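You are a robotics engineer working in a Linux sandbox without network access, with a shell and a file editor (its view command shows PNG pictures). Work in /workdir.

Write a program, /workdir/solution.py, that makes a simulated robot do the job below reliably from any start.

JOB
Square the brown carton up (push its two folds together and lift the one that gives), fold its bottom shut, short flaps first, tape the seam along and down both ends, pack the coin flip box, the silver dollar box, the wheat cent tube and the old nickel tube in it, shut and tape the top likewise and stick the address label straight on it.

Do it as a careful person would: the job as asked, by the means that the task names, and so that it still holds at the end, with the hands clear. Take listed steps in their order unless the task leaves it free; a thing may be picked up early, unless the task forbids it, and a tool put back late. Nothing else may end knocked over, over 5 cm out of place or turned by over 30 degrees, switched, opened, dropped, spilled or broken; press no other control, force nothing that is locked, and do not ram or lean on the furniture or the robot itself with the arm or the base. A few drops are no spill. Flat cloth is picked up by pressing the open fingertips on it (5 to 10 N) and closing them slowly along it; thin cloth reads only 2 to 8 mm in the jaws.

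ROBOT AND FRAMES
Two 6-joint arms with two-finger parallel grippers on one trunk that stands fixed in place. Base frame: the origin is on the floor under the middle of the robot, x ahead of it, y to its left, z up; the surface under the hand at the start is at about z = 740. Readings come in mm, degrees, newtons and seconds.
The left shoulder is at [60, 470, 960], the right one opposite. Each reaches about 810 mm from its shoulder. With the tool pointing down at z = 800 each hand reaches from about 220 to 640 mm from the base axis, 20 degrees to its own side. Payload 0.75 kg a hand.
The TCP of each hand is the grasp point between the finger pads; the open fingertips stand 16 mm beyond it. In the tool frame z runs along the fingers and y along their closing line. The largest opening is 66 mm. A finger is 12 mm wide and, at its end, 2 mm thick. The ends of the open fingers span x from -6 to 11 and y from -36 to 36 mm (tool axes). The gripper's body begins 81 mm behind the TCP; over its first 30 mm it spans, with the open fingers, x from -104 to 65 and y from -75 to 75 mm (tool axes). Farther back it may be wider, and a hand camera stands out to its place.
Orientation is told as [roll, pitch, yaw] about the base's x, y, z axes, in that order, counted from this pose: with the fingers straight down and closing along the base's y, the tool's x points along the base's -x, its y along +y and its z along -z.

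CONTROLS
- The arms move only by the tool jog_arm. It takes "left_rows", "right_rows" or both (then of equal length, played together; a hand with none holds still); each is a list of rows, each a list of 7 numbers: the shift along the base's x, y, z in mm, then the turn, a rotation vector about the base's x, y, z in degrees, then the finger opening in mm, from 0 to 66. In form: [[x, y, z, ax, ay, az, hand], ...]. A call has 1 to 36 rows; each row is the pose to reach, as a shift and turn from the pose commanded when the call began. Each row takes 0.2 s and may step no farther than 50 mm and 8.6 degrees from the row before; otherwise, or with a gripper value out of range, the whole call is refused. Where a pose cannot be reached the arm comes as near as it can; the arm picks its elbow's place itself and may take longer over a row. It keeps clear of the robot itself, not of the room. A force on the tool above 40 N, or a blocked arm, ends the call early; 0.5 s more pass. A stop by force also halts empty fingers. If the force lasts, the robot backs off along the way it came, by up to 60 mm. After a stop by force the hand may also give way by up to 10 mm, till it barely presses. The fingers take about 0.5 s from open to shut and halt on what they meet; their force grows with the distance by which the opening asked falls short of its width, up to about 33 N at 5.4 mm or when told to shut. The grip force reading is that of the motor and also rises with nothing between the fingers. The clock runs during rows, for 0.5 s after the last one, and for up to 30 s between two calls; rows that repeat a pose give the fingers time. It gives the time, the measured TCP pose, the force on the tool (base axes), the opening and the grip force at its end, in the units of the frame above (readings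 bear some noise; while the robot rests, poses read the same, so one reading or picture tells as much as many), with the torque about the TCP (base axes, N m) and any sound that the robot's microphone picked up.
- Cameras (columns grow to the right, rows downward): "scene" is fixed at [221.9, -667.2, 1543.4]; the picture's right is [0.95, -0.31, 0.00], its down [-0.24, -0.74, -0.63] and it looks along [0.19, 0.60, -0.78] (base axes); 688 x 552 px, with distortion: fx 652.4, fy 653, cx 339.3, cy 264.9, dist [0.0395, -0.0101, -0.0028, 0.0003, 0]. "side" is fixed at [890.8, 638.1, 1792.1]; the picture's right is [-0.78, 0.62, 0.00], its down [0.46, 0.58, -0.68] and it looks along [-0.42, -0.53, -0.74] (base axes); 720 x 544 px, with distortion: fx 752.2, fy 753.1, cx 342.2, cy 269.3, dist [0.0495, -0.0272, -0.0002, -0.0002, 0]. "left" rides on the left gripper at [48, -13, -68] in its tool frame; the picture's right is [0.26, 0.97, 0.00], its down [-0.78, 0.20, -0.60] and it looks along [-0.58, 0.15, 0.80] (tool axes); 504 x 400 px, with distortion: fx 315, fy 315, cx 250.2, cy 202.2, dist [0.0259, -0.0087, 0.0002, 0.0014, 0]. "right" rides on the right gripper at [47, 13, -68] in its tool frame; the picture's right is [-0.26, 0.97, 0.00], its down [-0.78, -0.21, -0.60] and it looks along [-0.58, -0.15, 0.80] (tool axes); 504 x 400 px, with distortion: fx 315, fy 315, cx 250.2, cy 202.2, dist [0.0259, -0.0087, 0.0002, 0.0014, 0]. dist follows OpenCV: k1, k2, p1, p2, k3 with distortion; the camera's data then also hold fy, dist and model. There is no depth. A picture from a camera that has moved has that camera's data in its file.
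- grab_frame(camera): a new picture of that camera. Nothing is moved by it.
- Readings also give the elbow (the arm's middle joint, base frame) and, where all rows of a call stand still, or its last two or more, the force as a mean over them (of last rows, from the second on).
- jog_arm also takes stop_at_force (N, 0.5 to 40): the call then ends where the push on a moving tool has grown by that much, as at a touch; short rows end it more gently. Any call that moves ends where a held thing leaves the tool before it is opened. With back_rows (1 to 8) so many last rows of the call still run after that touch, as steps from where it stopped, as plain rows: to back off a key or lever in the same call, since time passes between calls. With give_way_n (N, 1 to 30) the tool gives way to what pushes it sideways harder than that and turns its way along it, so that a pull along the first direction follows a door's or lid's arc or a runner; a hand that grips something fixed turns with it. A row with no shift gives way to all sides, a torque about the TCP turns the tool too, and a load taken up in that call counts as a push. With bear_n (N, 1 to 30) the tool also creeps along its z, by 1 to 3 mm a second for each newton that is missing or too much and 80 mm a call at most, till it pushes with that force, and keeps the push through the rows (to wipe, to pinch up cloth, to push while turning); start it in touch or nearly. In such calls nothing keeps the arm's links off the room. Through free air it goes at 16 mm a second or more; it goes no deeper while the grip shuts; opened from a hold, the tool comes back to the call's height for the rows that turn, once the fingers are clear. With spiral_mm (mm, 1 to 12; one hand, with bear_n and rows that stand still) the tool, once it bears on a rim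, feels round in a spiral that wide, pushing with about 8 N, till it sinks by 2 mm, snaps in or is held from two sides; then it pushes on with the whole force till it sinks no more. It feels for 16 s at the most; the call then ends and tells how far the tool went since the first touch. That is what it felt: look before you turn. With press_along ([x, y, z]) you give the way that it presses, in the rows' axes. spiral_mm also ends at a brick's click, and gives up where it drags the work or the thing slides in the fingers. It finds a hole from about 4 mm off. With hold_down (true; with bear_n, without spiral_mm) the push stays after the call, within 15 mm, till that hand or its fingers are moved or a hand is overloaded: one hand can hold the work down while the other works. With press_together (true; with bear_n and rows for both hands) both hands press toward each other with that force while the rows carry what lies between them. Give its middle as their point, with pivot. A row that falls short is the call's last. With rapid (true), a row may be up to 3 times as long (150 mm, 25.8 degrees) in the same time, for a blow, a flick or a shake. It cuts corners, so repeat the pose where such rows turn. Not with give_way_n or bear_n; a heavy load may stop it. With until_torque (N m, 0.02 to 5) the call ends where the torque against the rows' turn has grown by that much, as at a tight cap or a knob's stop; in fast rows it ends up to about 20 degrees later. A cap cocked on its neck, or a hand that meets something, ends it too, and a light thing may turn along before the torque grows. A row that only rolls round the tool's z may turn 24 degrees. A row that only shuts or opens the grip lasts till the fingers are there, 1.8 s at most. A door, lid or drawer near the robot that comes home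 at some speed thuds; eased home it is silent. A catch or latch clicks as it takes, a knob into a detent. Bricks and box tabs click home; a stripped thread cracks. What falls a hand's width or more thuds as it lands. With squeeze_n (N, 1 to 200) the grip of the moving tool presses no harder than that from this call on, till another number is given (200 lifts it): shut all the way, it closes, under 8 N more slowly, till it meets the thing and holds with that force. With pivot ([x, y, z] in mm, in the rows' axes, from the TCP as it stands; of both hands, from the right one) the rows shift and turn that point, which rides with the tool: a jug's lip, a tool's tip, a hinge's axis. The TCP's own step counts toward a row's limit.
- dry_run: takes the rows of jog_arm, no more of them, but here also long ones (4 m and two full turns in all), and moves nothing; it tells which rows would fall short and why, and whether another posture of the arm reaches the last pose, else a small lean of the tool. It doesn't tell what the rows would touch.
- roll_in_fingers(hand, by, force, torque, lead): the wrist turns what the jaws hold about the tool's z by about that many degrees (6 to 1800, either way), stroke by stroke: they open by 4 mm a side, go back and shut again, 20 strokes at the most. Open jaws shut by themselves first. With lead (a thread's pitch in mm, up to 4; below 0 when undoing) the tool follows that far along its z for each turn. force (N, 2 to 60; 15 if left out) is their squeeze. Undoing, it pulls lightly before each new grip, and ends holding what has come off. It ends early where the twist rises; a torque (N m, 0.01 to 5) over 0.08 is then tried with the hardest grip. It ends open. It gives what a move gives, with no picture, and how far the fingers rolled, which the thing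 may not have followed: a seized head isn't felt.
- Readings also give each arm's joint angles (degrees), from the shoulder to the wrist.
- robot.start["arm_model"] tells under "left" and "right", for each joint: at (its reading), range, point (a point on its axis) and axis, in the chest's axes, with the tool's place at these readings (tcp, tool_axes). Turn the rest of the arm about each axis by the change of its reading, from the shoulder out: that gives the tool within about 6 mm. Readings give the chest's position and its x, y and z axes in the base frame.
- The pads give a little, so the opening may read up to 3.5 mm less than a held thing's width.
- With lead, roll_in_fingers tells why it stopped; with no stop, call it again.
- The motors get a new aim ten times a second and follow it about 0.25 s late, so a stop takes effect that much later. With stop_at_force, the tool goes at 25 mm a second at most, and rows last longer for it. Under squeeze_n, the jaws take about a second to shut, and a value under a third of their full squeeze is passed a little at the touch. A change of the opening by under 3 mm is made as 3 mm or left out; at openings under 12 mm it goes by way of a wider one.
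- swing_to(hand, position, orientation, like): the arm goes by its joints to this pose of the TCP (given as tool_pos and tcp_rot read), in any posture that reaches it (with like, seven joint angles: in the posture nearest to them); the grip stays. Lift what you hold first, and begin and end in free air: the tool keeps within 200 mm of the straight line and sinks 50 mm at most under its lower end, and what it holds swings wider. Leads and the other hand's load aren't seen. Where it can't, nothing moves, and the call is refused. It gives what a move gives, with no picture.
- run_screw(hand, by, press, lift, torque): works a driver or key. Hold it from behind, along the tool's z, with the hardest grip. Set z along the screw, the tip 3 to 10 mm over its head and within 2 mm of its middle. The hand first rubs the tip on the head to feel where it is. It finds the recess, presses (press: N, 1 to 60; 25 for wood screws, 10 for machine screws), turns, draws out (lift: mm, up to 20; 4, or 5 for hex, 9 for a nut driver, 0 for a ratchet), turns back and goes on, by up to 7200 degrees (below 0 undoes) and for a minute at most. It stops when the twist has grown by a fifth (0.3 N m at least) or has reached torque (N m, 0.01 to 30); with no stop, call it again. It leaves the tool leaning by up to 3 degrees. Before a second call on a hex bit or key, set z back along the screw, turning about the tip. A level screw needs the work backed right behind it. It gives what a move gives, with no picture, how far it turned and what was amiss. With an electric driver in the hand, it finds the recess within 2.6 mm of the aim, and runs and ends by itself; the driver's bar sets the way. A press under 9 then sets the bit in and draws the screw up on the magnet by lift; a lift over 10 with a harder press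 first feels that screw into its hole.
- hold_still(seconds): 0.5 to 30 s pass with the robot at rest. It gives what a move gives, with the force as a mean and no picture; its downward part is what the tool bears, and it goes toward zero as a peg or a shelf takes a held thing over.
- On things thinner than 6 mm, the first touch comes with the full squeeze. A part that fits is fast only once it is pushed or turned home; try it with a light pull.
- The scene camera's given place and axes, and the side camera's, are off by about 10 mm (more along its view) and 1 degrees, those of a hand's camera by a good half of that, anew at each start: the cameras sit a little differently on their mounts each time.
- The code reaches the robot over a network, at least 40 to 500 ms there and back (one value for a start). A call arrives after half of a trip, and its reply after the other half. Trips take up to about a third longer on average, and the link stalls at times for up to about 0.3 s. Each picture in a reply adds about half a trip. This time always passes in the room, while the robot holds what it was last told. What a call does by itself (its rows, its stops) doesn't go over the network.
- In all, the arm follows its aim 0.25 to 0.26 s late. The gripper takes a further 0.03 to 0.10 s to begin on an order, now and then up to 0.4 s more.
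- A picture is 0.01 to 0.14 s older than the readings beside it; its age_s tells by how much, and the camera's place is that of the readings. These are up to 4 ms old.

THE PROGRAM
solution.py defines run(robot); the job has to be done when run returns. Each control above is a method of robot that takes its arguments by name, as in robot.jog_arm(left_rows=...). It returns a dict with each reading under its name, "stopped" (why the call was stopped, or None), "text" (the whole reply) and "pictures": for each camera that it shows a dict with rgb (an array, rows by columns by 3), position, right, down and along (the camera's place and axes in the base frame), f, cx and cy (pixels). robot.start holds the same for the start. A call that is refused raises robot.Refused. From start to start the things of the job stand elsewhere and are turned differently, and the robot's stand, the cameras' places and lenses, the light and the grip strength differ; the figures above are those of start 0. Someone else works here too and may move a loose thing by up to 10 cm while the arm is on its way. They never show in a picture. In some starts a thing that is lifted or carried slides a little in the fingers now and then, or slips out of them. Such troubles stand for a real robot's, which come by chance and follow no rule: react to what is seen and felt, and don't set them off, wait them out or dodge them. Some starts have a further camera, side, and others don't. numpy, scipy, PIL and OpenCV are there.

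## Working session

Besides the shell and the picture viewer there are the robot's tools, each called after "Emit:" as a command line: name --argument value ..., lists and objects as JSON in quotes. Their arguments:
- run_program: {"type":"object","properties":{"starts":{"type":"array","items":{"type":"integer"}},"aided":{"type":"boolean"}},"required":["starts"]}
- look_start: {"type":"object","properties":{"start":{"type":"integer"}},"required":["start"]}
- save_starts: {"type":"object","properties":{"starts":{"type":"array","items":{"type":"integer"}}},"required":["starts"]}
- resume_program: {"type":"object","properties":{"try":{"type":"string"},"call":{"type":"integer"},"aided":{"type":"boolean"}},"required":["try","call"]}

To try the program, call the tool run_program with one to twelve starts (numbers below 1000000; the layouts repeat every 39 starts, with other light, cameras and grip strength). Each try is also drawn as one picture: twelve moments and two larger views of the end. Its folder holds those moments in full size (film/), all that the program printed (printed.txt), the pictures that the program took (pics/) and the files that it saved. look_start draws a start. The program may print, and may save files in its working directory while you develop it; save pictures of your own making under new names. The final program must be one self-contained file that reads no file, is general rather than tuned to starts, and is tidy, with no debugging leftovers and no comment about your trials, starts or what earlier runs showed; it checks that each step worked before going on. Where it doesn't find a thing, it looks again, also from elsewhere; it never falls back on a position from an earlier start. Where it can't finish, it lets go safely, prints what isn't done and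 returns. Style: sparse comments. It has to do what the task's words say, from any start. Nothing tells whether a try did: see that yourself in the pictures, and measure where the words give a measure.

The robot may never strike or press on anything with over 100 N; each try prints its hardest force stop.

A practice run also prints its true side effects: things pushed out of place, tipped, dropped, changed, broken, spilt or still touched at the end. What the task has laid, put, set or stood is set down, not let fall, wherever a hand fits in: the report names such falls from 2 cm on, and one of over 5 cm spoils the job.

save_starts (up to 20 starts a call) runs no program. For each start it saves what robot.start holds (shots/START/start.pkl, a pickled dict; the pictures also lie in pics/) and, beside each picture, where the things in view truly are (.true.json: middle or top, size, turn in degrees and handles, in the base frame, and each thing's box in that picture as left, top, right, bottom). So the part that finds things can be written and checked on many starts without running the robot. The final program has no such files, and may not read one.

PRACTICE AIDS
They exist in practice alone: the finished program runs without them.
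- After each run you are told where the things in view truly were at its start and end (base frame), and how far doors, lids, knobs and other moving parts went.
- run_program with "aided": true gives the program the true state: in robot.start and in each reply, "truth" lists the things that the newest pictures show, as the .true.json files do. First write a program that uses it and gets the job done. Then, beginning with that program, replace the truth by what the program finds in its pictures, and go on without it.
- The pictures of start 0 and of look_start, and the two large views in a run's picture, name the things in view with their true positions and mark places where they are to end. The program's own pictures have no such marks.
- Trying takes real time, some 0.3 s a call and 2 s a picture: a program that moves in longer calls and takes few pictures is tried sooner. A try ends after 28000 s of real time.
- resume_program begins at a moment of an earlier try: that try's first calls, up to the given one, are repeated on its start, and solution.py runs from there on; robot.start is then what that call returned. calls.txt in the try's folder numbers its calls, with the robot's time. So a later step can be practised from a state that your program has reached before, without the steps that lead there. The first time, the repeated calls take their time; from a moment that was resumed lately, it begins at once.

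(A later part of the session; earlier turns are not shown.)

Emit:
run_program --starts '[138,140,141,142,143,144,145,146,147]' --aided true

```text
start 138: the program ran to its end; ended at 1354 s after 549 calls; force stops 0; side effects: none; picture: runs/111_start138/film.png
truly, at the start (base frame, mm): brown carton middle [522.0, -142.0, 742.0], turned -108.0 degrees; coin flip box middle [524.0, 223.0, 768.0], turned -74.0 degrees; brown carton inside top [482.0, -129.0, 818.0], turned -108.0 degrees; silver dollar box middle [435.0, 197.0, 761.0], turned -74.0 degrees; wheat cent tube middle [441.0, 348.0, 762.0], turned -74.0 degrees; old nickel tube middle [458.0, 291.0, 762.0], turned -74.0 degrees; address label middle [674.0, 196.0, 815.0], turned -83.0 degrees; goods board middle [464.0, 270.0, 744.0], turned -74.0 degrees; brown carton left bottom flap middle [454.0, -83.0, 748.0], turned to 0.0 degrees (shut 90.0, open 0.0); brown carton front bottom flap middle [439.0, -115.0, 742.0], turned to 0.0 degrees (shut 90.0, open 0.0); brown carton back bottom flap middle [393.0, -258.0, 751.0], turned to 0.0 degrees (shut 90.0, open 0.0); brown carton left wall middle [532.0, -109.0, 748.0], turned to 2.0 degrees (shut 90.0, open 0.0); label feeder middle [700.0, 200.0, 777.0], turned -83.0 degrees; brown carton right bottom flap middle [386.0, -293.0, 744.0], turned to -0.0 degrees (shut 90.0, open 0.0); brown carton back wall middle [476.0, -285.0, 751.0], turned to 178.0 degrees (shut 90.0, open 0.0); brown carton right wall middle [465.0, -318.0, 744.0], turned to 2.0 degrees (shut 90.0, open 0.0)
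truly, at the end (base frame, mm): brown carton middle [389.0, -205.0, 790.0], turned 127.0 degrees; address label middle [429.0, -169.0, 840.0], turned -142.0 degrees; red tape gun middle [557.0, -508.0, 769.0], turned -19.0 degrees; brown carton left top flap middle [494.0, -217.0, 834.0], turned to 90.0 degrees (shut 90.0, open 0.0); goods board middle [464.0, 270.0, 744.0], turned -74.0 degrees; brown carton front top flap middle [419.0, -182.0, 838.0], turned to 90.3 degrees (shut 90.0, open 0.0); brown carton left wall middle [517.0, -248.0, 790.0], turned to 89.7 degrees (shut 90.0, open 0.0)
truly, parts that move: brown carton left bottom flap turns from 90 (shut) to 0 (open) degrees: 0 at the start, -4 to 157.6 on the way, 89.7 at the end; brown carton front bottom flap turns from 90 (shut) to 0 (open) degrees: 0 at the start, -1.4 to 90.3 on the way, 90 at the end; brown carton back bottom flap turns from 90 (shut) to 0 (open) degrees: 0 at the start, -1.7 to 90.3 on the way, 90 at the end; brown carton left wall turns from 90 (shut) to 0 (open) degrees: 2 at the start, 2 to 135 on the way, 89.7 at the end; brown carton right bottom flap turns from 90 (shut) to 0 (open) degrees: -0 at the start, -1.4 to 136.9 on the way, 89.7 at the end; brown carton back wall turns from 90 (shut) to 0 (open) degrees: 178 at the start, 45 to 178 on the way, 90.3 at the end; brown carton right wall turns from 90 (shut) to 0 (open) degrees: 2 at the start, 2 to 135 on the way, 89.7 at the end; brown carton left top flap turns from 90 (shut) to 0 (open) degrees: 0 at the start, -2.7 to 139.7 on the way, 90 at the end

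start 140: the program ran to its end; ended at 1331 s after 520 calls; force stops 0; side effects: none; picture: runs/111_start140/film.png
truly, at the start (base frame, mm): brown carton middle [499.0, -214.0, 742.0], turned -107.0 degrees; coin flip box middle [446.0, 106.0, 768.0], turned -105.0 degrees; brown carton inside top [459.0, -202.0, 818.0], turned -107.0 degrees; silver dollar box middle [357.0, 131.0, 761.0], turned -105.0 degrees; wheat cent tube middle [442.0, 257.0, 762.0], turned -105.0 degrees; old nickel tube middle [426.0, 199.0, 762.0], turned -105.0 degrees; address label middle [623.0, 38.0, 815.0], turned -90.0 degrees; goods board middle [420.0, 178.0, 744.0], turned -105.0 degrees; brown carton left bottom flap middle [431.0, -157.0, 748.0], turned to 0.0 degrees (shut 90.0, open 0.0); brown carton front bottom flap middle [417.0, -190.0, 742.0], turned to 0.0 degrees (shut 90.0, open 0.0); brown carton left wall middle [510.0, -181.0, 748.0], turned to 2.0 degrees (shut 90.0, open 0.0); brown carton back bottom flap middle [374.0, -333.0, 751.0], turned to 0.0 degrees (shut 90.0, open 0.0); brown carton right bottom flap middle [367.0, -368.0, 744.0], turned to -0.0 degrees (shut 90.0, open 0.0); brown carton back wall middle [456.0, -358.0, 751.0], turned to 178.0 degrees (shut 90.0, open 0.0); brown carton left top flap middle [589.0, -204.0, 748.0], turned to 0.0 degrees (shut 90.0, open 0.0); brown carton front top flap middle [582.0, -239.0, 742.0], turned to 0.0 degrees (shut 90.0, open 0.0)
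truly, at the end (base frame, mm): brown carton middle [383.0, -206.0, 790.0], turned 125.0 degrees; address label middle [425.0, -177.0, 840.0], turned -146.0 degrees; red tape gun middle [472.0, -574.0, 769.0], turned 9.0 degrees; brown carton left top flap middle [487.0, -222.0, 834.0], turned to 90.0 degrees (shut 90.0, open 0.0); brown carton front top flap middle [414.0, -184.0, 838.0], turned to 90.3 degrees (shut 90.0, open 0.0); brown carton left wall middle [509.0, -254.0, 790.0], turned to 89.5 degrees (shut 90.0, open 0.0); goods board middle [420.0, 178.0, 744.0], turned -105.0 degrees
truly, parts that move: brown carton left bottom flap turns from 90 (shut) to 0 (open) degrees: 0 at the start, -1.5 to 154.4 on the way, 89.7 at the end; brown carton front bottom flap turns from 90 (shut) to 0 (open) degrees: 0 at the start, -3.2 to 90.4 on the way, 90 at the end; brown carton left wall turns from 90 (shut) to 0 (open) degrees: 2 at the start, 2 to 135 on the way, 89.5 at the end; brown carton back bottom flap turns from 90 (shut) to 0 (open) degrees: 0 at the start, -1.7 to 90.4 on the way, 90 at the end; brown carton right bottom flap turns from 90 (shut) to 0 (open) degrees: -0 at the start, -0.7 to 154.8 on the way, 89.7 at the end; brown carton back wall turns from 90 (shut) to 0 (open) degrees: 178 at the start, 45 to 178 on the way, 90.5 at the end; brown carton left top flap turns from 90 (shut) to 0 (open) degrees: 0 at the start, -3.3 to 140 on the way, 90 at the end; brown carton front top flap turns from 90 (shut) to 0 (open) degrees: 0 at the start, 0 to 90.4 on the way, 90.3 at the end

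start 141: the program ran to its end; ended at 1172 s after 505 calls; force stops 0; side effects: none; picture: runs/111_start141/film.png
truly, at the start (base frame, mm): brown carton middle [442.0, -166.0, 742.0], turned -85.0 degrees; coin flip box middle [300.0, 156.0, 768.0], turned 109.0 degrees; brown carton inside top [400.0, -170.0, 818.0], turned -85.0 degrees; silver dollar box middle [387.0, 186.0, 761.0], turned 109.0 degrees; wheat cent tube middle [387.0, 34.0, 762.0], turned 109.0 degrees; old nickel tube middle [368.0, 90.0, 762.0], turned 109.0 degrees; address label middle [540.0, 78.0, 815.0], turned -83.0 degrees; brown carton left bottom flap middle [357.0, -138.0, 748.0], turned to 0.0 degrees (shut 90.0, open 0.0); brown carton front bottom flap middle [356.0, -173.0, 742.0], turned to 0.0 degrees (shut 90.0, open 0.0); brown carton left wall middle [439.0, -131.0, 748.0], turned to 2.0 degrees (shut 90.0, open 0.0); goods board middle [361.0, 111.0, 744.0], turned 109.0 degrees; brown carton back bottom flap middle [368.0, -323.0, 751.0], turned to 0.0 degrees (shut 90.0, open 0.0); brown carton back wall middle [454.0, -316.0, 751.0], turned to 178.0 degrees (shut 90.0, open 0.0); brown carton left top flap middle [521.0, -124.0, 748.0], turned to 0.0 degrees (shut 90.0, open 0.0); brown carton front top flap middle [528.0, -159.0, 742.0], turned to 0.0 degrees (shut 90.0, open 0.0); brown carton right bottom flap middle [375.0, -357.0, 744.0], turned to -0.0 degrees (shut 90.0, open 0.0)
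truly, at the end (base frame, mm): brown carton middle [371.0, -215.0, 790.0], turned 120.0 degrees; address label middle [415.0, -183.0, 840.0], turned -149.0 degrees; red tape gun middle [445.0, -581.0, 769.0], turned -2.0 degrees; brown carton left top flap middle [472.0, -239.0, 834.0], turned to 90.3 degrees (shut 90.0, open 0.0); brown carton front top flap middle [404.0, -196.0, 838.0], turned to 90.3 degrees (shut 90.0, open 0.0); brown carton left wall middle [493.0, -271.0, 790.0], turned to 88.1 degrees (shut 90.0, open 0.0); brown carton back top flap middle [468.0, -153.0, 838.0], turned to 90.2 degrees (shut 90.0, open 0.0)
truly, parts that move: brown carton left bottom flap turns from 90 (shut) to 0 (open) degrees: 0 at the start, -3.5 to 155.9 on the way, 89.7 at the end; brown carton front bottom flap turns from 90 (shut) to 0 (open) degrees: 0 at the start, -2.3 to 90.3 on the way, 90 at the end; brown carton left wall turns from 90 (shut) to 0 (open) degrees: 2 at the start, 2 to 135 on the way, 88.1 at the end; brown carton back bottom flap turns from 90 (shut) to 0 (open) degrees: 0 at the start, -1.7 to 90.3 on the way, 90 at the end; brown carton back wall turns from 90 (shut) to 0 (open) degrees: 178 at the start, 45 to 178 on the way, 91.9 at the end; brown carton left top flap turns from 90 (shut) to 0 (open) degrees: 0 at the start, -1.4 to 153.7 on the way, 90.3 at the end; brown carton front top flap turns from 90 (shut) to 0 (open) degrees: 0 at the start, 0 to 90.4 on the way, 90.3 at the end; brown carton right bottom flap turns from 90 (shut) to 0 (open) degrees: -0 at the start, -1.1 to 155.4 on the way, 89.8 at the end

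start 142: the program ran to its end; ended at 1632 s after 724 calls; force stops 0; side effects: swap label is still touched; picture: runs/111_start142/film.png
truly, at the start (base frame, mm): brown carton middle [395.0, -117.0, 742.0], turned -105.0 degrees; coin flip box middle [393.0, 109.0, 768.0], turned -77.0 degrees; brown carton inside top [354.0, -106.0, 818.0], turned -105.0 degrees; silver dollar box middle [303.0, 89.0, 761.0], turned -77.0 degrees; wheat cent tube middle [318.0, 240.0, 762.0], turned -77.0 degrees; old nickel tube middle [332.0, 182.0, 762.0], turned -77.0 degrees; address label middle [501.0, 195.0, 815.0], turned -80.0 degrees; brown carton left bottom flap middle [324.0, -62.0, 748.0], turned to 0.0 degrees (shut 90.0, open 0.0); brown carton left wall middle [404.0, -83.0, 748.0], turned to 2.0 degrees (shut 90.0, open 0.0); brown carton front bottom flap middle [312.0, -95.0, 742.0], turned to 0.0 degrees (shut 90.0, open 0.0); brown carton left top flap middle [484.0, -104.0, 748.0], turned to 0.0 degrees (shut 90.0, open 0.0); brown carton back bottom flap middle [274.0, -240.0, 751.0], turned to 0.0 degrees (shut 90.0, open 0.0); brown carton front top flap middle [479.0, -139.0, 742.0], turned to 0.0 degrees (shut 90.0, open 0.0); brown carton back wall middle [358.0, -262.0, 751.0], turned to 178.0 degrees (shut 90.0, open 0.0); goods board middle [336.0, 160.0, 744.0], turned -77.0 degrees; label feeder middle [527.0, 200.0, 777.0], turned -80.0 degrees
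truly, at the end (base frame, mm): brown carton middle [323.0, -239.0, 790.0], turned 121.0 degrees; address label middle [152.0, 26.0, 1088.0], turned 14.0 degrees; red tape gun middle [369.0, -545.0, 769.0], turned 8.0 degrees; brown carton left top flap middle [427.0, -262.0, 834.0], turned to 90.0 degrees (shut 90.0, open 0.0); brown carton left wall middle [447.0, -295.0, 790.0], turned to 89.3 degrees (shut 90.0, open 0.0); brown carton front top flap middle [356.0, -219.0, 838.0], turned to 90.2 degrees (shut 90.0, open 0.0); brown carton back top flap middle [422.0, -178.0, 838.0], turned to 90.3 degrees (shut 90.0, open 0.0); brown carton right top flap middle [351.0, -136.0, 834.0], turned to 90.0 degrees (shut 90.0, open 0.0); brown carton right wall middle [331.0, -103.0, 790.0], turned to 89.3 degrees (shut 90.0, open 0.0)
truly, parts that move: brown carton left bottom flap turns from 90 (shut) to 0 (open) degrees: 0 at the start, -3.8 to 153.5 on the way, 89.7 at the end; brown carton left wall turns from 90 (shut) to 0 (open) degrees: 2 at the start, 2 to 135 on the way, 89.3 at the end; brown carton front bottom flap turns from 90 (shut) to 0 (open) degrees: 0 at the start, -0.2 to 90.3 on the way, 90 at the end; brown carton left top flap turns from 90 (shut) to 0 (open) degrees: 0 at the start, -4.1 to 139.7 on the way, 90 at the end; brown carton back bottom flap turns from 90 (shut) to 0 (open) degrees: 0 at the start, -2.8 to 90.3 on the way, 90 at the end; brown carton front top flap turns from 90 (shut) to 0 (open) degrees: 0 at the start, -0.2 to 90.5 on the way, 90.2 at the end; brown carton back wall turns from 90 (shut) to 0 (open) degrees: 178 at the start, 45 to 178 on the way, 90.7 at the end; brown carton back top flap turns from 90 (shut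) to 0 (open) degrees: 0 at the start, -2.4 to 90.5 on the way, 90.3 at the end

start 143: the program ran to its end; ended at 1360 s after 555 calls; force stops 0; side effects: none; picture: runs/111_start143/film.png
truly, at the start (base frame, mm): brown carton middle [500.0, -223.0, 742.0], turned -102.0 degrees; coin flip box middle [472.0, 123.0, 768.0], turned -103.0 degrees; brown carton inside top [459.0, -214.0, 818.0], turned -102.0 degrees; silver dollar box middle [383.0, 144.0, 761.0], turned -103.0 degrees; wheat cent tube middle [463.0, 273.0, 762.0], turned -103.0 degrees; old nickel tube middle [449.0, 215.0, 762.0], turned -103.0 degrees; address label middle [623.0, 49.0, 815.0], turned -70.0 degrees; goods board middle [444.0, 193.0, 744.0], turned -103.0 degrees; brown carton left bottom flap middle [426.0, -172.0, 748.0], turned to 0.0 degrees (shut 90.0, open 0.0); brown carton front bottom flap middle [415.0, -205.0, 742.0], turned to 0.0 degrees (shut 90.0, open 0.0); label feeder middle [647.0, 58.0, 777.0], turned -70.0 degrees; brown carton left wall middle [507.0, -189.0, 748.0], turned to 2.0 degrees (shut 90.0, open 0.0); brown carton back bottom flap middle [385.0, -352.0, 751.0], turned to 0.0 degrees (shut 90.0, open 0.0); brown carton right bottom flap middle [382.0, -387.0, 744.0], turned to -0.0 degrees (shut 90.0, open 0.0)
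truly, at the end (base frame, mm): brown carton middle [379.0, -205.0, 790.0], turned 127.0 degrees; address label middle [421.0, -172.0, 840.0], turned -143.0 degrees; red tape gun middle [501.0, -626.0, 769.0], turned 32.0 degrees; brown carton left top flap middle [484.0, -218.0, 834.0], turned to 90.0 degrees (shut 90.0, open 0.0); brown carton front top flap middle [409.0, -182.0, 838.0], turned to 90.3 degrees (shut 90.0, open 0.0); brown carton left wall middle [507.0, -248.0, 790.0], turned to 89.4 degrees (shut 90.0, open 0.0); goods board middle [444.0, 193.0, 744.0], turned -103.0 degrees
truly, parts that move: brown carton left bottom flap turns from 90 (shut) to 0 (open) degrees: 0 at the start, -3.1 to 155.2 on the way, 89.7 at the end; brown carton front bottom flap turns from 90 (shut) to 0 (open) degrees: 0 at the start, -0.9 to 90.3 on the way, 90 at the end; brown carton left wall turns from 90 (shut) to 0 (open) degrees: 2 at the start, 2 to 135 on the way, 89.4 at the end; brown carton back bottom flap turns from 90 (shut) to 0 (open) degrees: 0 at the start, -1.6 to 90.4 on the way, 90 at the end; brown carton right bottom flap turns from 90 (shut) to 0 (open) degrees: -0 at the start, -1.8 to 154.7 on the way, 89.8 at the end; brown carton right wall turns from 90 (shut) to 0 (open) degrees: 2 at the start, 2 to 135 on the way, 89.4 at the end; brown carton back wall turns from 90 (shut) to 0 (open) degrees: 178 at the start, 45 to 178 on the way, 90.6 at the end; brown carton right top flap turns from 90 (shut) to 0 (open) degrees: -0 at the start, -0 to 139.9 on the way, 90 at the end

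start 144: the program ran to its end; ended at 1353 s after 511 calls; force stops 0; side effects: none; picture: runs/111_start144/film.png
truly, at the start (base frame, mm): brown carton middle [494.0, -34.0, 742.0], turned -99.0 degrees; coin flip box middle [366.0, 314.0, 768.0], turned 85.0 degrees; brown carton inside top [452.0, -27.0, 818.0], turned -99.0 degrees; silver dollar box middle [457.0, 307.0, 761.0], turned 85.0 degrees; wheat cent tube middle [397.0, 167.0, 762.0], turned 85.0 degrees; old nickel tube middle [402.0, 227.0, 762.0], turned 85.0 degrees; address label middle [592.0, 255.0, 815.0], turned -77.0 degrees; brown carton front bottom flap middle [408.0, -21.0, 742.0], turned to 0.0 degrees (shut 90.0, open 0.0); brown carton back bottom flap middle [386.0, -169.0, 751.0], turned to 0.0 degrees (shut 90.0, open 0.0); brown carton left bottom flap middle [418.0, 13.0, 748.0], turned to 0.0 degrees (shut 90.0, open 0.0); brown carton right bottom flap middle [384.0, -204.0, 744.0], turned to -0.0 degrees (shut 90.0, open 0.0); brown carton left wall middle [499.0, 1.0, 748.0], turned to 2.0 degrees (shut 90.0, open 0.0); brown carton back wall middle [471.0, -182.0, 751.0], turned to 178.0 degrees (shut 90.0, open 0.0); goods board middle [404.0, 249.0, 744.0], turned 85.0 degrees; brown carton right wall middle [466.0, -217.0, 744.0], turned to 2.0 degrees (shut 90.0, open 0.0); label feeder middle [617.0, 261.0, 777.0], turned -77.0 degrees
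truly, at the end (base frame, mm): brown carton middle [336.0, -227.0, 790.0], turned 123.0 degrees; address label middle [378.0, -197.0, 840.0], turned -148.0 degrees; brown carton left top flap middle [440.0, -247.0, 834.0], turned to 90.0 degrees (shut 90.0, open 0.0); brown carton left wall middle [461.0, -279.0, 790.0], turned to 89.4 degrees (shut 90.0, open 0.0); red tape gun middle [519.0, -395.0, 769.0], turned 18.0 degrees; brown carton front top flap middle [368.0, -206.0, 838.0], turned to 90.3 degrees (shut 90.0, open 0.0); goods board middle [404.0, 249.0, 744.0], turned 85.0 degrees; brown carton back top flap middle [432.0, -163.0, 838.0], turned to 90.1 degrees (shut 90.0, open 0.0); label feeder middle [617.0, 261.0, 777.0], turned -77.0 degrees
truly, parts that move: brown carton front bottom flap turns from 90 (shut) to 0 (open) degrees: 0 at the start, -1.4 to 90.4 on the way, 90 at the end; brown carton back bottom flap turns from 90 (shut) to 0 (open) degrees: 0 at the start, -2.5 to 90.4 on the way, 90 at the end; brown carton left bottom flap turns from 90 (shut) to 0 (open) degrees: 0 at the start, -0.9 to 153.4 on the way, 89.7 at the end; brown carton right bottom flap turns from 90 (shut) to 0 (open) degrees: -0 at the start, -0 to 153.7 on the way, 89.7 at the end; brown carton left wall turns from 90 (shut) to 0 (open) degrees: 2 at the start, 2 to 135 on the way, 89.4 at the end; brown carton back wall turns from 90 (shut) to 0 (open) degrees: 178 at the start, 45 to 178 on the way, 90.6 at the end; brown carton right wall turns from 90 (shut) to 0 (open) degrees: 2 at the start, 2 to 135 on the way, 89.4 at the end; brown carton left top flap turns from 90 (shut) to 0 (open) degrees: 0 at the start, -1.4 to 139.9 on the way, 90 at the end

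start 145: the program ran to its end; ended at 630 s after 242 calls; force stops 0; side effects: none; picture: runs/111_start145/film.png
truly, at the start (base frame, mm): brown carton middle [396.0, -164.0, 742.0], turned -71.0 degrees; coin flip box middle [298.0, 253.0, 768.0], turned 86.0 degrees; brown carton inside top [356.0, -178.0, 818.0], turned -71.0 degrees; silver dollar box middle [390.0, 247.0, 761.0], turned 86.0 degrees; wheat cent tube middle [333.0, 107.0, 762.0], turned 86.0 degrees; old nickel tube middle [336.0, 167.0, 762.0], turned 86.0 degrees; address label middle [524.0, 65.0, 815.0], turned -69.0 degrees; goods board middle [338.0, 189.0, 744.0], turned 86.0 degrees; label feeder middle [548.0, 74.0, 777.0], turned -69.0 degrees; brown carton left bottom flap middle [307.0, -158.0, 748.0], turned to 0.0 degrees (shut 90.0, open 0.0); brown carton left wall middle [385.0, -131.0, 748.0], turned to 2.0 degrees (shut 90.0, open 0.0); brown carton front bottom flap middle [315.0, -192.0, 742.0], turned to 0.0 degrees (shut 90.0, open 0.0); brown carton left top flap middle [463.0, -104.0, 748.0], turned to 0.0 degrees (shut 90.0, open 0.0); brown carton front top flap middle [478.0, -136.0, 742.0], turned to 0.0 degrees (shut 90.0, open 0.0); brown carton back wall middle [445.0, -306.0, 751.0], turned to 178.0 degrees (shut 90.0, open 0.0); brown carton back bottom flap middle [364.0, -334.0, 751.0], turned to 0.0 degrees (shut 90.0, open 0.0)
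truly, at the end (base frame, mm): brown carton middle [495.0, -122.0, 864.0], turned 127.0 degrees; coin flip box middle [298.0, 253.0, 768.0], turned 86.0 degrees; brown carton inside top [433.0, -168.0, 906.0], turned 127.0 degrees; silver dollar box middle [390.0, 247.0, 761.0], turned 86.0 degrees; wheat cent tube middle [333.0, 107.0, 762.0], turned 86.0 degrees; old nickel tube middle [336.0, 167.0, 762.0], turned 86.0 degrees; address label middle [524.0, 65.0, 815.0], turned -69.0 degrees; brown carton right bottom flap middle [386.0, -107.0, 908.0], turned to 90.4 degrees (shut 90.0, open 0.0); brown carton front bottom flap middle [464.0, -145.0, 912.0], turned to 90.3 degrees (shut 90.0, open 0.0); brown carton right wall middle [364.0, -76.0, 864.0], turned to 87.5 degrees (shut 90.0, open 0.0); brown carton back bottom flap middle [398.0, -186.0, 912.0], turned to 90.1 degrees (shut 90.0, open 0.0); brown carton left bottom flap middle [477.0, -224.0, 907.0], turned to 92.0 degrees (shut 90.0, open 0.0); brown carton back wall middle [368.0, -209.0, 864.0], turned to 92.5 degrees (shut 90.0, open 0.0); brown carton right top flap middle [364.0, -76.0, 782.0], turned to -0.0 degrees (shut 90.0, open 0.0); brown carton front top flap middle [494.0, -122.0, 778.0], turned to 1.1 degrees (shut 90.0, open 0.0); brown carton left wall middle [498.0, -255.0, 864.0], turned to 87.5 degrees (shut 90.0, open 0.0)
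truly, parts that move: brown carton left bottom flap turns from 90 (shut) to 0 (open) degrees: 0 at the start, -2.7 to 155.4 on the way, 92 at the end; brown carton left wall turns from 90 (shut) to 0 (open) degrees: 2 at the start, 2 to 135 on the way, 87.5 at the end; brown carton front bottom flap turns from 90 (shut) to 0 (open) degrees: 0 at the start, -2.6 to 90.4 on the way, 90.3 at the end; brown carton left top flap turns from 90 (shut) to 0 (open) degrees: 0 at the start, 0 to 0 on the way, -0 at the end; brown carton front top flap turns from 90 (shut) to 0 (open) degrees: 0 at the start, 0 to 2.2 on the way, 1.1 at the end; brown carton back wall turns from 90 (shut) to 0 (open) degrees: 178 at the start, 45 to 178 on the way, 92.5 at the end; brown carton back bottom flap turns from 90 (shut) to 0 (open) degrees: 0 at the start, -1.7 to 90.4 on the way, 90.1 at the end; brown carton back top flap turns from 90 (shut) to 0 (open) degrees: 0 at the start, -3.9 to 0.7 on the way, -0.3 at the end

start 146: the program ran to its end; ended at 1225 s after 515 calls; force stops 0; side effects: none; picture: runs/111_start146/film.png
truly, at the start (base frame, mm): brown carton middle [409.0, -163.0, 742.0], turned -92.0 degrees; coin flip box middle [302.0, 215.0, 768.0], turned 101.0 degrees; brown carton inside top [367.0, -161.0, 818.0], turned -92.0 degrees; silver dollar box middle [392.0, 233.0, 761.0], turned 101.0 degrees; wheat cent tube middle [373.0, 83.0, 762.0], turned 101.0 degrees; old nickel tube middle [361.0, 142.0, 762.0], turned 101.0 degrees; address label middle [547.0, 97.0, 815.0], turned -116.0 degrees; brown carton left wall middle [411.0, -128.0, 748.0], turned to 2.0 degrees (shut 90.0, open 0.0); brown carton left bottom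 flap middle [328.0, -124.0, 748.0], turned to 0.0 degrees (shut 90.0, open 0.0); brown carton front bottom flap middle [323.0, -159.0, 742.0], turned to 0.0 degrees (shut 90.0, open 0.0); brown carton left top flap middle [493.0, -131.0, 748.0], turned to 0.0 degrees (shut 90.0, open 0.0); brown carton front top flap middle [496.0, -166.0, 742.0], turned to 0.0 degrees (shut 90.0, open 0.0); goods board middle [357.0, 163.0, 744.0], turned 101.0 degrees; brown carton back wall middle [403.0, -313.0, 751.0], turned to 178.0 degrees (shut 90.0, open 0.0); brown carton back bottom flap middle [317.0, -309.0, 751.0], turned to 0.0 degrees (shut 90.0, open 0.0); brown carton back top flap middle [489.0, -316.0, 751.0], turned to 0.0 degrees (shut 90.0, open 0.0)
truly, at the end (base frame, mm): brown carton middle [369.0, -213.0, 790.0], turned 126.0 degrees; address label middle [412.0, -179.0, 840.0], turned -144.0 degrees; red tape gun middle [434.0, -598.0, 769.0], turned 2.0 degrees; brown carton left top flap middle [474.0, -228.0, 834.0], turned to 90.0 degrees (shut 90.0, open 0.0); brown carton front top flap middle [400.0, -191.0, 838.0], turned to 90.3 degrees (shut 90.0, open 0.0); brown carton left wall middle [496.0, -259.0, 790.0], turned to 89.6 degrees (shut 90.0, open 0.0)
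truly, parts that move: brown carton left wall turns from 90 (shut) to 0 (open) degrees: 2 at the start, 2 to 135 on the way, 89.6 at the end; brown carton left bottom flap turns from 90 (shut) to 0 (open) degrees: 0 at the start, 0 to 155.3 on the way, 89.7 at the end; brown carton front bottom flap turns from 90 (shut) to 0 (open) degrees: 0 at the start, -1.4 to 90.3 on the way, 90 at the end; brown carton left top flap turns from 90 (shut) to 0 (open) degrees: 0 at the start, 0 to 139.7 on the way, 90 at the end; brown carton front top flap turns from 90 (shut) to 0 (open) degrees: 0 at the start, -1.1 to 90.4 on the way, 90.3 at the end; brown carton back wall turns from 90 (shut) to 0 (open) degrees: 178 at the start, 45 to 178 on the way, 90.4 at the end; brown carton back bottom flap turns from 90 (shut) to 0 (open) degrees: 0 at the start, -1.7 to 90.3 on the way, 90 at the end; brown carton back top flap turns from 90 (shut) to 0 (open) degrees: 0 at the start, -3.5 to 90.4 on the way, 90.1 at the end

start 147: the program ran to its end; ended at 1300 s after 584 calls; force stops 0; side effects: none; picture: runs/111_start147/film.png
truly, at the start (base frame, mm): brown carton middle [449.0, -133.0, 742.0], turned -122.0 degrees; coin flip box middle [414.0, 137.0, 768.0], turned -85.0 degrees; brown carton inside top [414.0, -111.0, 818.0], turned -122.0 degrees; silver dollar box middle [323.0, 129.0, 761.0], turned -85.0 degrees; wheat cent tube middle [359.0, 277.0, 762.0], turned -85.0 degrees; old nickel tube middle [364.0, 217.0, 762.0], turned -85.0 degrees; address label middle [566.0, 196.0, 815.0], turned -97.0 degrees; brown carton left bottom flap middle [399.0, -59.0, 748.0], turned to 0.0 degrees (shut 90.0, open 0.0); brown carton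 front bottom flap middle [376.0, -87.0, 742.0], turned to 0.0 degrees (shut 90.0, open 0.0); brown carton left wall middle [468.0, -104.0, 748.0], turned to 2.0 degrees (shut 90.0, open 0.0); brown carton back bottom flap middle [296.0, -213.0, 751.0], turned to 0.0 degrees (shut 90.0, open 0.0); brown carton back wall middle [369.0, -260.0, 751.0], turned to 178.0 degrees (shut 90.0, open 0.0); brown carton right bottom flap middle [280.0, -245.0, 744.0], turned to -0.0 degrees (shut 90.0, open 0.0); brown carton left top flap middle [538.0, -148.0, 748.0], turned to 0.0 degrees (shut 90.0, open 0.0); brown carton right wall middle [350.0, -289.0, 744.0], turned to 2.0 degrees (shut 90.0, open 0.0); brown carton front top flap middle [522.0, -180.0, 742.0], turned to 0.0 degrees (shut 90.0, open 0.0)
truly, at the end (base frame, mm): brown carton middle [380.0, -209.0, 790.0], turned 130.0 degrees; address label middle [422.0, -178.0, 840.0], turned -139.0 degrees; red tape gun middle [455.0, -478.0, 769.0], turned 33.0 degrees; brown carton left top flap middle [486.0, -215.0, 834.0], turned to 90.0 degrees (shut 90.0, open 0.0); brown carton front top flap middle [409.0, -184.0, 838.0], turned to 90.3 degrees (shut 90.0, open 0.0); brown carton left wall middle [511.0, -244.0, 790.0], turned to 89.6 degrees (shut 90.0, open 0.0); goods board middle [365.0, 195.0, 744.0], turned -85.0 degrees; label feeder middle [592.0, 193.0, 777.0], turned -97.0 degrees
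truly, parts that move: brown carton left bottom flap turns from 90 (shut) to 0 (open) degrees: 0 at the start, -0.5 to 155.9 on the way, 89.7 at the end; brown carton front bottom flap turns from 90 (shut) to 0 (open) degrees: 0 at the start, -3.2 to 90.3 on the way, 90 at the end; brown carton left wall turns from 90 (shut) to 0 (open) degrees: 2 at the start, 2 to 135 on the way, 89.6 at the end; brown carton back bottom flap turns from 90 (shut) to 0 (open) degrees: 0 at the start, -1.7 to 90.4 on the way, 90 at the end; brown carton back wall turns from 90 (shut) to 0 (open) degrees: 178 at the start, 45 to 178 on the way, 90.4 at the end; brown carton right bottom flap turns from 90 (shut) to 0 (open) degrees: -0 at the start, -1.3 to 155.5 on the way, 89.7 at the end; brown carton left top flap turns from 90 (shut) to 0 (open) degrees: 0 at the start, -1.6 to 139.7 on the way, 90 at the end; brown carton right wall turns from 90 (shut) to 0 (open) degrees: 2 at the start, 2 to 135 on the way, 89.6 at the end
```

```bash
cd /workdir; cat > tools/brief.sh <<'E'
# brief.sh RUN: troubles, tapes and ends of each start
cd /workdir
for d in runs/$1_start*; do echo "=== $d"; grep -h "TROUBLE\|STOP\|TEXT\|EXC\|MISSED\|Error\|Failed\|label\|doubts\|heard\|tape \[" $d/out.txt | grep -v "left the tool" | awk '/tape \[/ && NF>9 {m=999; for(i=2;i<=NF;i++){x=$i; gsub(/[\[\]]/,"",x); if(x!="" && x+0<m) m=x+0}; printf " top min %d",m; next} /tape \[/ {printf "%s",$0; t++; if(t%2==0) print ""; next} {print}' | sed 's/ times .*//; s/heard//g; s/\[ *\([-0-9.]*\) *[-0-9.]* *\([-0-9.]*\) *\]   /(\1,\2)/g' | cut -c1-${2:-170}; done
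E
sh tools/brief.sh 111
```

```text
=== runs/111_start138
   1 0 (1.2,-3.1) 3 0 (-2.9,-1.5) 7 0 (3.9,-1.) 12 0 (5.2,-3.4) 13 0 (-0.7,-2.3) 14 1 [ 0.7 -1.1  0.4] #217 gun [ 461.4 -501.8  -18.2] m42 err [-0.6 -4.8 -0.2] 
  tape [25. 20. 25. 24.] top min 83  tape [86. 83. 87. 86.]
   1 0 (1.,-4.4) 3 0 (2.4,0.) 7 0 [ 4.2  1.1 -1.5] #477 Fl29    12 0 (3.9,-4.6) 13 0 (-0.7,-2.) 14 1 [ 1.9 -0.9  0.9] #491 gun [ 461.4 -498.8  -19.7] m39 err [-1.6 -4.8 -
  tape [25. 28. 31. 30.] top min 81  tape [68. 65. 63. 63.]
  label on feeder [np.float64(-12.5), np.float64(-9.5), np.float64(8.166666666666666)]
  label 0.8875926858804786 -22.909227153406633 0.2766291247372834 59.849205
SAVED 6 call 547 t 1343.6 == 6 label done, real 113
doubts []
=== runs/111_start140
   1 0 (-2.3,-3.) 3 0 (1.7,1.) 7 0 (4.1,0.1) 12 0 (4.9,-4.4) 13 0 (-0.4,-0.2) 13 1 [ 0.8 -1.5  0.6] #211 gun [ 380.8 -605.4   10.5] m43 err [1.8 1.6 1.5] 
  tape [12. 13. 14. 14.] top min 83  tape [73. 70. 67. 68.]
   1 0 (-4.7,-2.6) 3 0 (0.8,0.9) 7 0 (2.3,0.3) 12 0 (5.5,-4.1) 13 0 (-0.4,-1.5) 14 1 [ 0.2 -1.2  1.9] #467 gun [ 382.1 -604.4    9.7] m43 err [-0.9  1.6  0.7] 
  tape [24. 21. 26. 28.] top min 81  tape [55. 54. 52. 51.]
  label on feeder [np.float64(-12.5), np.float64(-2.8333333333333335), np.float64(-22.5)]
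  label -4.261133046142078 -25.18617890189118 -0.5341827430902129 59.396427
SAVED 6 call 518 t 1319.7 == 6 label done, real 113
doubts []
=== runs/111_start141
   1 0 (0.5,-1.9) 3 0 (1.,-1.2) 7 0 (2.5,-1.8) 12 0 (-2.9,-5.) 14 0 (-3.2,-1.3) 14 1 [ 0.8 -1.1  1.1] #219 gun [ 355.8 -596.5   -0.7] m44 err [ 1.8 -0.5  1.3] 
  tape [16. 13. 15. 12.] top min 82  tape [57. 55. 53. 56.]
   1 0 (-0.7,-2.9) 3 0 (0.9,-1.5) 7 0 (4.,-1.5) 12 0 (-0.,-2.2) 13 0 (-1.9,-1.1) 14 2 [-0.2 -0.1  1.4] #452 gun [ 352.8 -594.1   -1.2] m43 err [ 1.8 -0.1  0.8] 
  tape [23. 23. 22. 30.] top min 83  tape [54. 54. 51. 49.]
  label on feeder [np.float64(-12.5), np.float64(-3.8333333333333335), np.float64(0.0)]
  label 0.09008595805251476 -21.055541493136314 0.3079316752692023 56.81068
SAVED 6 call 503 t 1161.8 == 6 label done, real 101
doubts []
=== runs/111_start142
   1 0 (0.3,-2.1) 3 0 (3.3,-0.7) 7 0 (3.6,-0.) 12 0 (-1.1,-4.3) 14 0 (-1.4,-1.4) 14 1 [ 2.2 -0.3  1.2] #231 gun [ 273.1 -578.8    9.4] m41 err [-1.9 -2.8  0.4] 
  tape [18. 14. 15. 15.] top min 82  tape [71. 68. 69. 67.]
  TROUBLE pack_good the load has slipped out of the fingers
   1 0 (-0.5,-3.2) 3 0 (1.9,-0.6) 7 0 [4.6 1.1 0.4] #520 Fl30    12 0 (-0.7,-3.8) 14 1 (0.3,-3.5) 15 2 [ 0.6 -1.6  1.1] #534 gun [ 277.4 -576.1    8.2] m42 err [-4.6 -3.1
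  tape [20. 17. 21. 28.] top min 83  tape [56. 57. 53. 52.]
  TROUBLE present_gun the load has slipped out of the fingers
   1 0 (-0.7,-3.1) 3 0 (0.9,0.1) 7 0 (3.3,0.4) 12 0 (-0.9,-2.3) 13 0 (-1.6,-1.3) 13 1 [ 0.9 -1.3  0.6] #624 gun [ 274.6 -578.     8.1] m42 err [-3.4 -3.   0.1] 
  tape [17. 26. 22. 27.] top min 84  tape [54. 52. 53. 49.]
  label on feeder [np.float64(-12.5), np.float64(-25.0), np.float64(40.833333333333336)]
  TROUBLE take_label the label has stayed on the feeder
#662 feeder [505.3 190.    9.6] m12 err [186.3  25.  -84.4] MISSED
#668 feeder [ 641.2 -133.3   73.5] m5 err [ 246.2 -556.3   61.5] MISSED
#674 feeder [ 643.8 -135.5   64.7] m4 err [ 487.8 -164.5  -41.3] MISSED
  TROUBLE take_label the feeder is not to be seen
#687 feeder [505.5 190.4   9.6] m13 err [203.5  23.4 -77.4] MISSED
#693 feeder [505.5 190.4   9.6] m13 err [ 114.5 -239.6  -13.4] MISSED
#699 feeder [ 643.8 -135.4   64.8] m5 err [ 486.8 -164.4  -41.2] MISSED
  TROUBLE take_label the feeder is not to be seen
#712 feeder [505.4 190.3   9.7] m13 err [202.4  22.3 -79.3] MISSED
#718 feeder [505.5 190.4   9.7] m13 err [ 113.5 -241.6   -7.3] MISSED
#724 feeder [505.8 190.1   9.3] m12 err [354.8 162.1 -95.7] MISSED
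  TROUBLE take_label the feeder is not to be seen
  File "/workdir/dev/sol.py", line 2357, in label
    self.attempt(self.take_label, tries=4, arms=[self.left])
  File "/workdir/dev/sol.py", line 2318, in take_label
    raise Failed(f'the {name} is not to be seen')
sol.Failed: the feeder is not to be seen
doubts []
=== runs/111_start143
   1 0 (1.6,-2.3) 2 0 (-2.8,-4.2) 6 0 (2.7,-0.6) 11 0 (4.,-2.8) 12 0 (-1.,-0.4) 13 1 [ 1.   0.  -0.1] #236 gun [ 432.9 -690.5   32.4] m40 err [ 1.9 -1.5  0.4] 
  tape [20. 17. 18. 18.] top min 85  tape [98. 95. 93. 93.]
   1 0 (0.6,-1.4) 2 0 (-0.3,-1.5) 6 0 (2.,-0.8) 11 0 (4.5,-3.5) 12 0 (-0.6,-1.4) 13 1 [0.9 0.3 0.7] #502 gun [ 432.1 -691.    32.2] m41 err [ 1.1 -1.   0.2] 
  tape [26. 29. 31. 31.] top min 84  tape [57. 63. 56. 57.]
  label on feeder [np.float64(-6.833333333333333), np.float64(0.0), np.float64(-25.0)]
  label 0.2166844550586098 -22.874659182217233 1.269817448276271 59.173912
SAVED 6 call 553 t 1349.1 == 6 label done, real 117
doubts []
=== runs/111_start144
   1 0 (-1.6,-2.5) 2 0 (0.4,-1.8) 6 0 (3.5,0.7) 11 0 (3.1,-4.2) 12 0 (-0.8,-1.8) 12 1 [ 1.1 -0.2 -0.2] #205 gun [ 435.8 -443.9   18. ] m31 err [-0.2 -5.9 -0. ] 
  tape [34. 31. 33. 29.] top min 78  tape [82. 83. 82. 81.]
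   1 0 (-1.1,-2.1) 2 0 (-0.,-1.8) 6 0 (2.4,0.4) 11 0 (2.8,-1.2) 12 0 (-0.5,0.1) 13 1 [ 1.6 -0.7  1.1] #460 gun [ 435.1 -445.5   18.1] m36 err [ 0.1 -5.5  0.1] 
  tape [30. 32. 27. 20.] top min 82  tape [68. 69. 66. 65.]
  label on feeder [np.float64(-12.5), np.float64(6.0), np.float64(-25.0)]
  label -1.453611197488844 -24.42615578991258 -0.11059961073104319 58.30325
SAVED 6 call 509 t 1341.9 == 6 label done, real 125
doubts []
=== runs/111_start145
  TROUBLE put_gun_back the load has slipped out of the fingers
#208 gun [ 283.  -578.1    3.5] m7 err  MISSED
#214 gun [ 278.6 -239.7   -0.4] m2 err  MISSED
#221 gun [ 460.2 -666.4  102.2] m7 err  MISSED
  TROUBLE put_gun_back the gun is not to be seen
#229 gun [ 279.  -545.4  -11. ] m8 err  MISSED
#235 gun [ 278.6 -239.5   -0.4] m1 err  MISSED
#242 gun [ 460.2 -666.4  102.2] m7 err  MISSED
  TROUBLE put_gun_back the gun is not to be seen
    raise Failed(f'the {name} is not to be seen')
sol.Failed: the gun is not to be seen
doubts []
=== runs/111_start146
   1 0 (2.6,-1.1) 2 0 (-5.3,-3.4) 6 0 (3.5,-1.3) 11 0 (-3.3,-4.4) 12 0 (-1.6,-0.) 12 1 [ 1.2 -0.6  0.5] #206 gun [ 354.8 -614.2    3.2] m43 err [11.8  2.8  1.2] 
  tape [25. 30. 24. 27.] top min 83  tape [69. 65. 63. 63.]
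   1 0 (1.9,-1.3) 3 0 (-0.5,-1.4) 7 0 (1.5,-1.5) 12 0 (-0.1,-3.7) 13 0 (-2.3,-2.9) 14 2 [ 1.6 -0.5  1. ] #464 gun [ 353.5 -615.3    3.2] m43 err [12.5  3.7  1.2] 
  tape [22. 27. 25. 23.] top min 84  tape [62. 60. 58. 59.]
  label on feeder [np.float64(-12.5), np.float64(-10.166666666666666), np.float64(-25.0)]
  label 0.6674232360416109 -20.31762973671448 0.47768073310859904 62.008163
SAVED 6 call 513 t 1214.6 == 6 label done, real 109
doubts []
=== runs/111_start147
   1 0 (-0.2,-3.2) 3 0 (0.7,1.3) 7 0 (3.3,1.3) 12 0 (0.6,-3.6) 13 0 (-0.2,-1.3) 13 1 [ 0.7 -0.9  0.6] #214 gun [ 384.1 -544.1   33.4] m31 err [-1.9 -1.1  0.4] 
  tape [13. 11. 14. 14.] top min 82  tape [84. 82. 78. 77.]
  TROUBLE shut_long_flaps a long flap stands open
  TROUBLE shut_long_flaps the flap is not between the fingers
   1 0 (0.6,-3.1) 3 0 (2.,1.) 7 0 (4.9,0.1) 12 0 (1.8,-4.7) 13 0 (0.1,-1.5) 14 2 [ 0.9 -1.2  1. ] #532 gun [ 383.4 -543.1   32.8] m43 err [-1.6 -0.1 -0.2] 
  tape [21. 20. 21. 21.] top min 83  tape [58. 58. 54. 55.]
  label on feeder [np.float64(-8.333333333333334), np.float64(-25.0), np.float64(-24.833333333333332)]
  label -4.127495098927147 -24.245352201867437 0.5022975597142647 59.609756
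SAVED 6 call 582 t 1290.2 == 6 label done, real 101
doubts []
```

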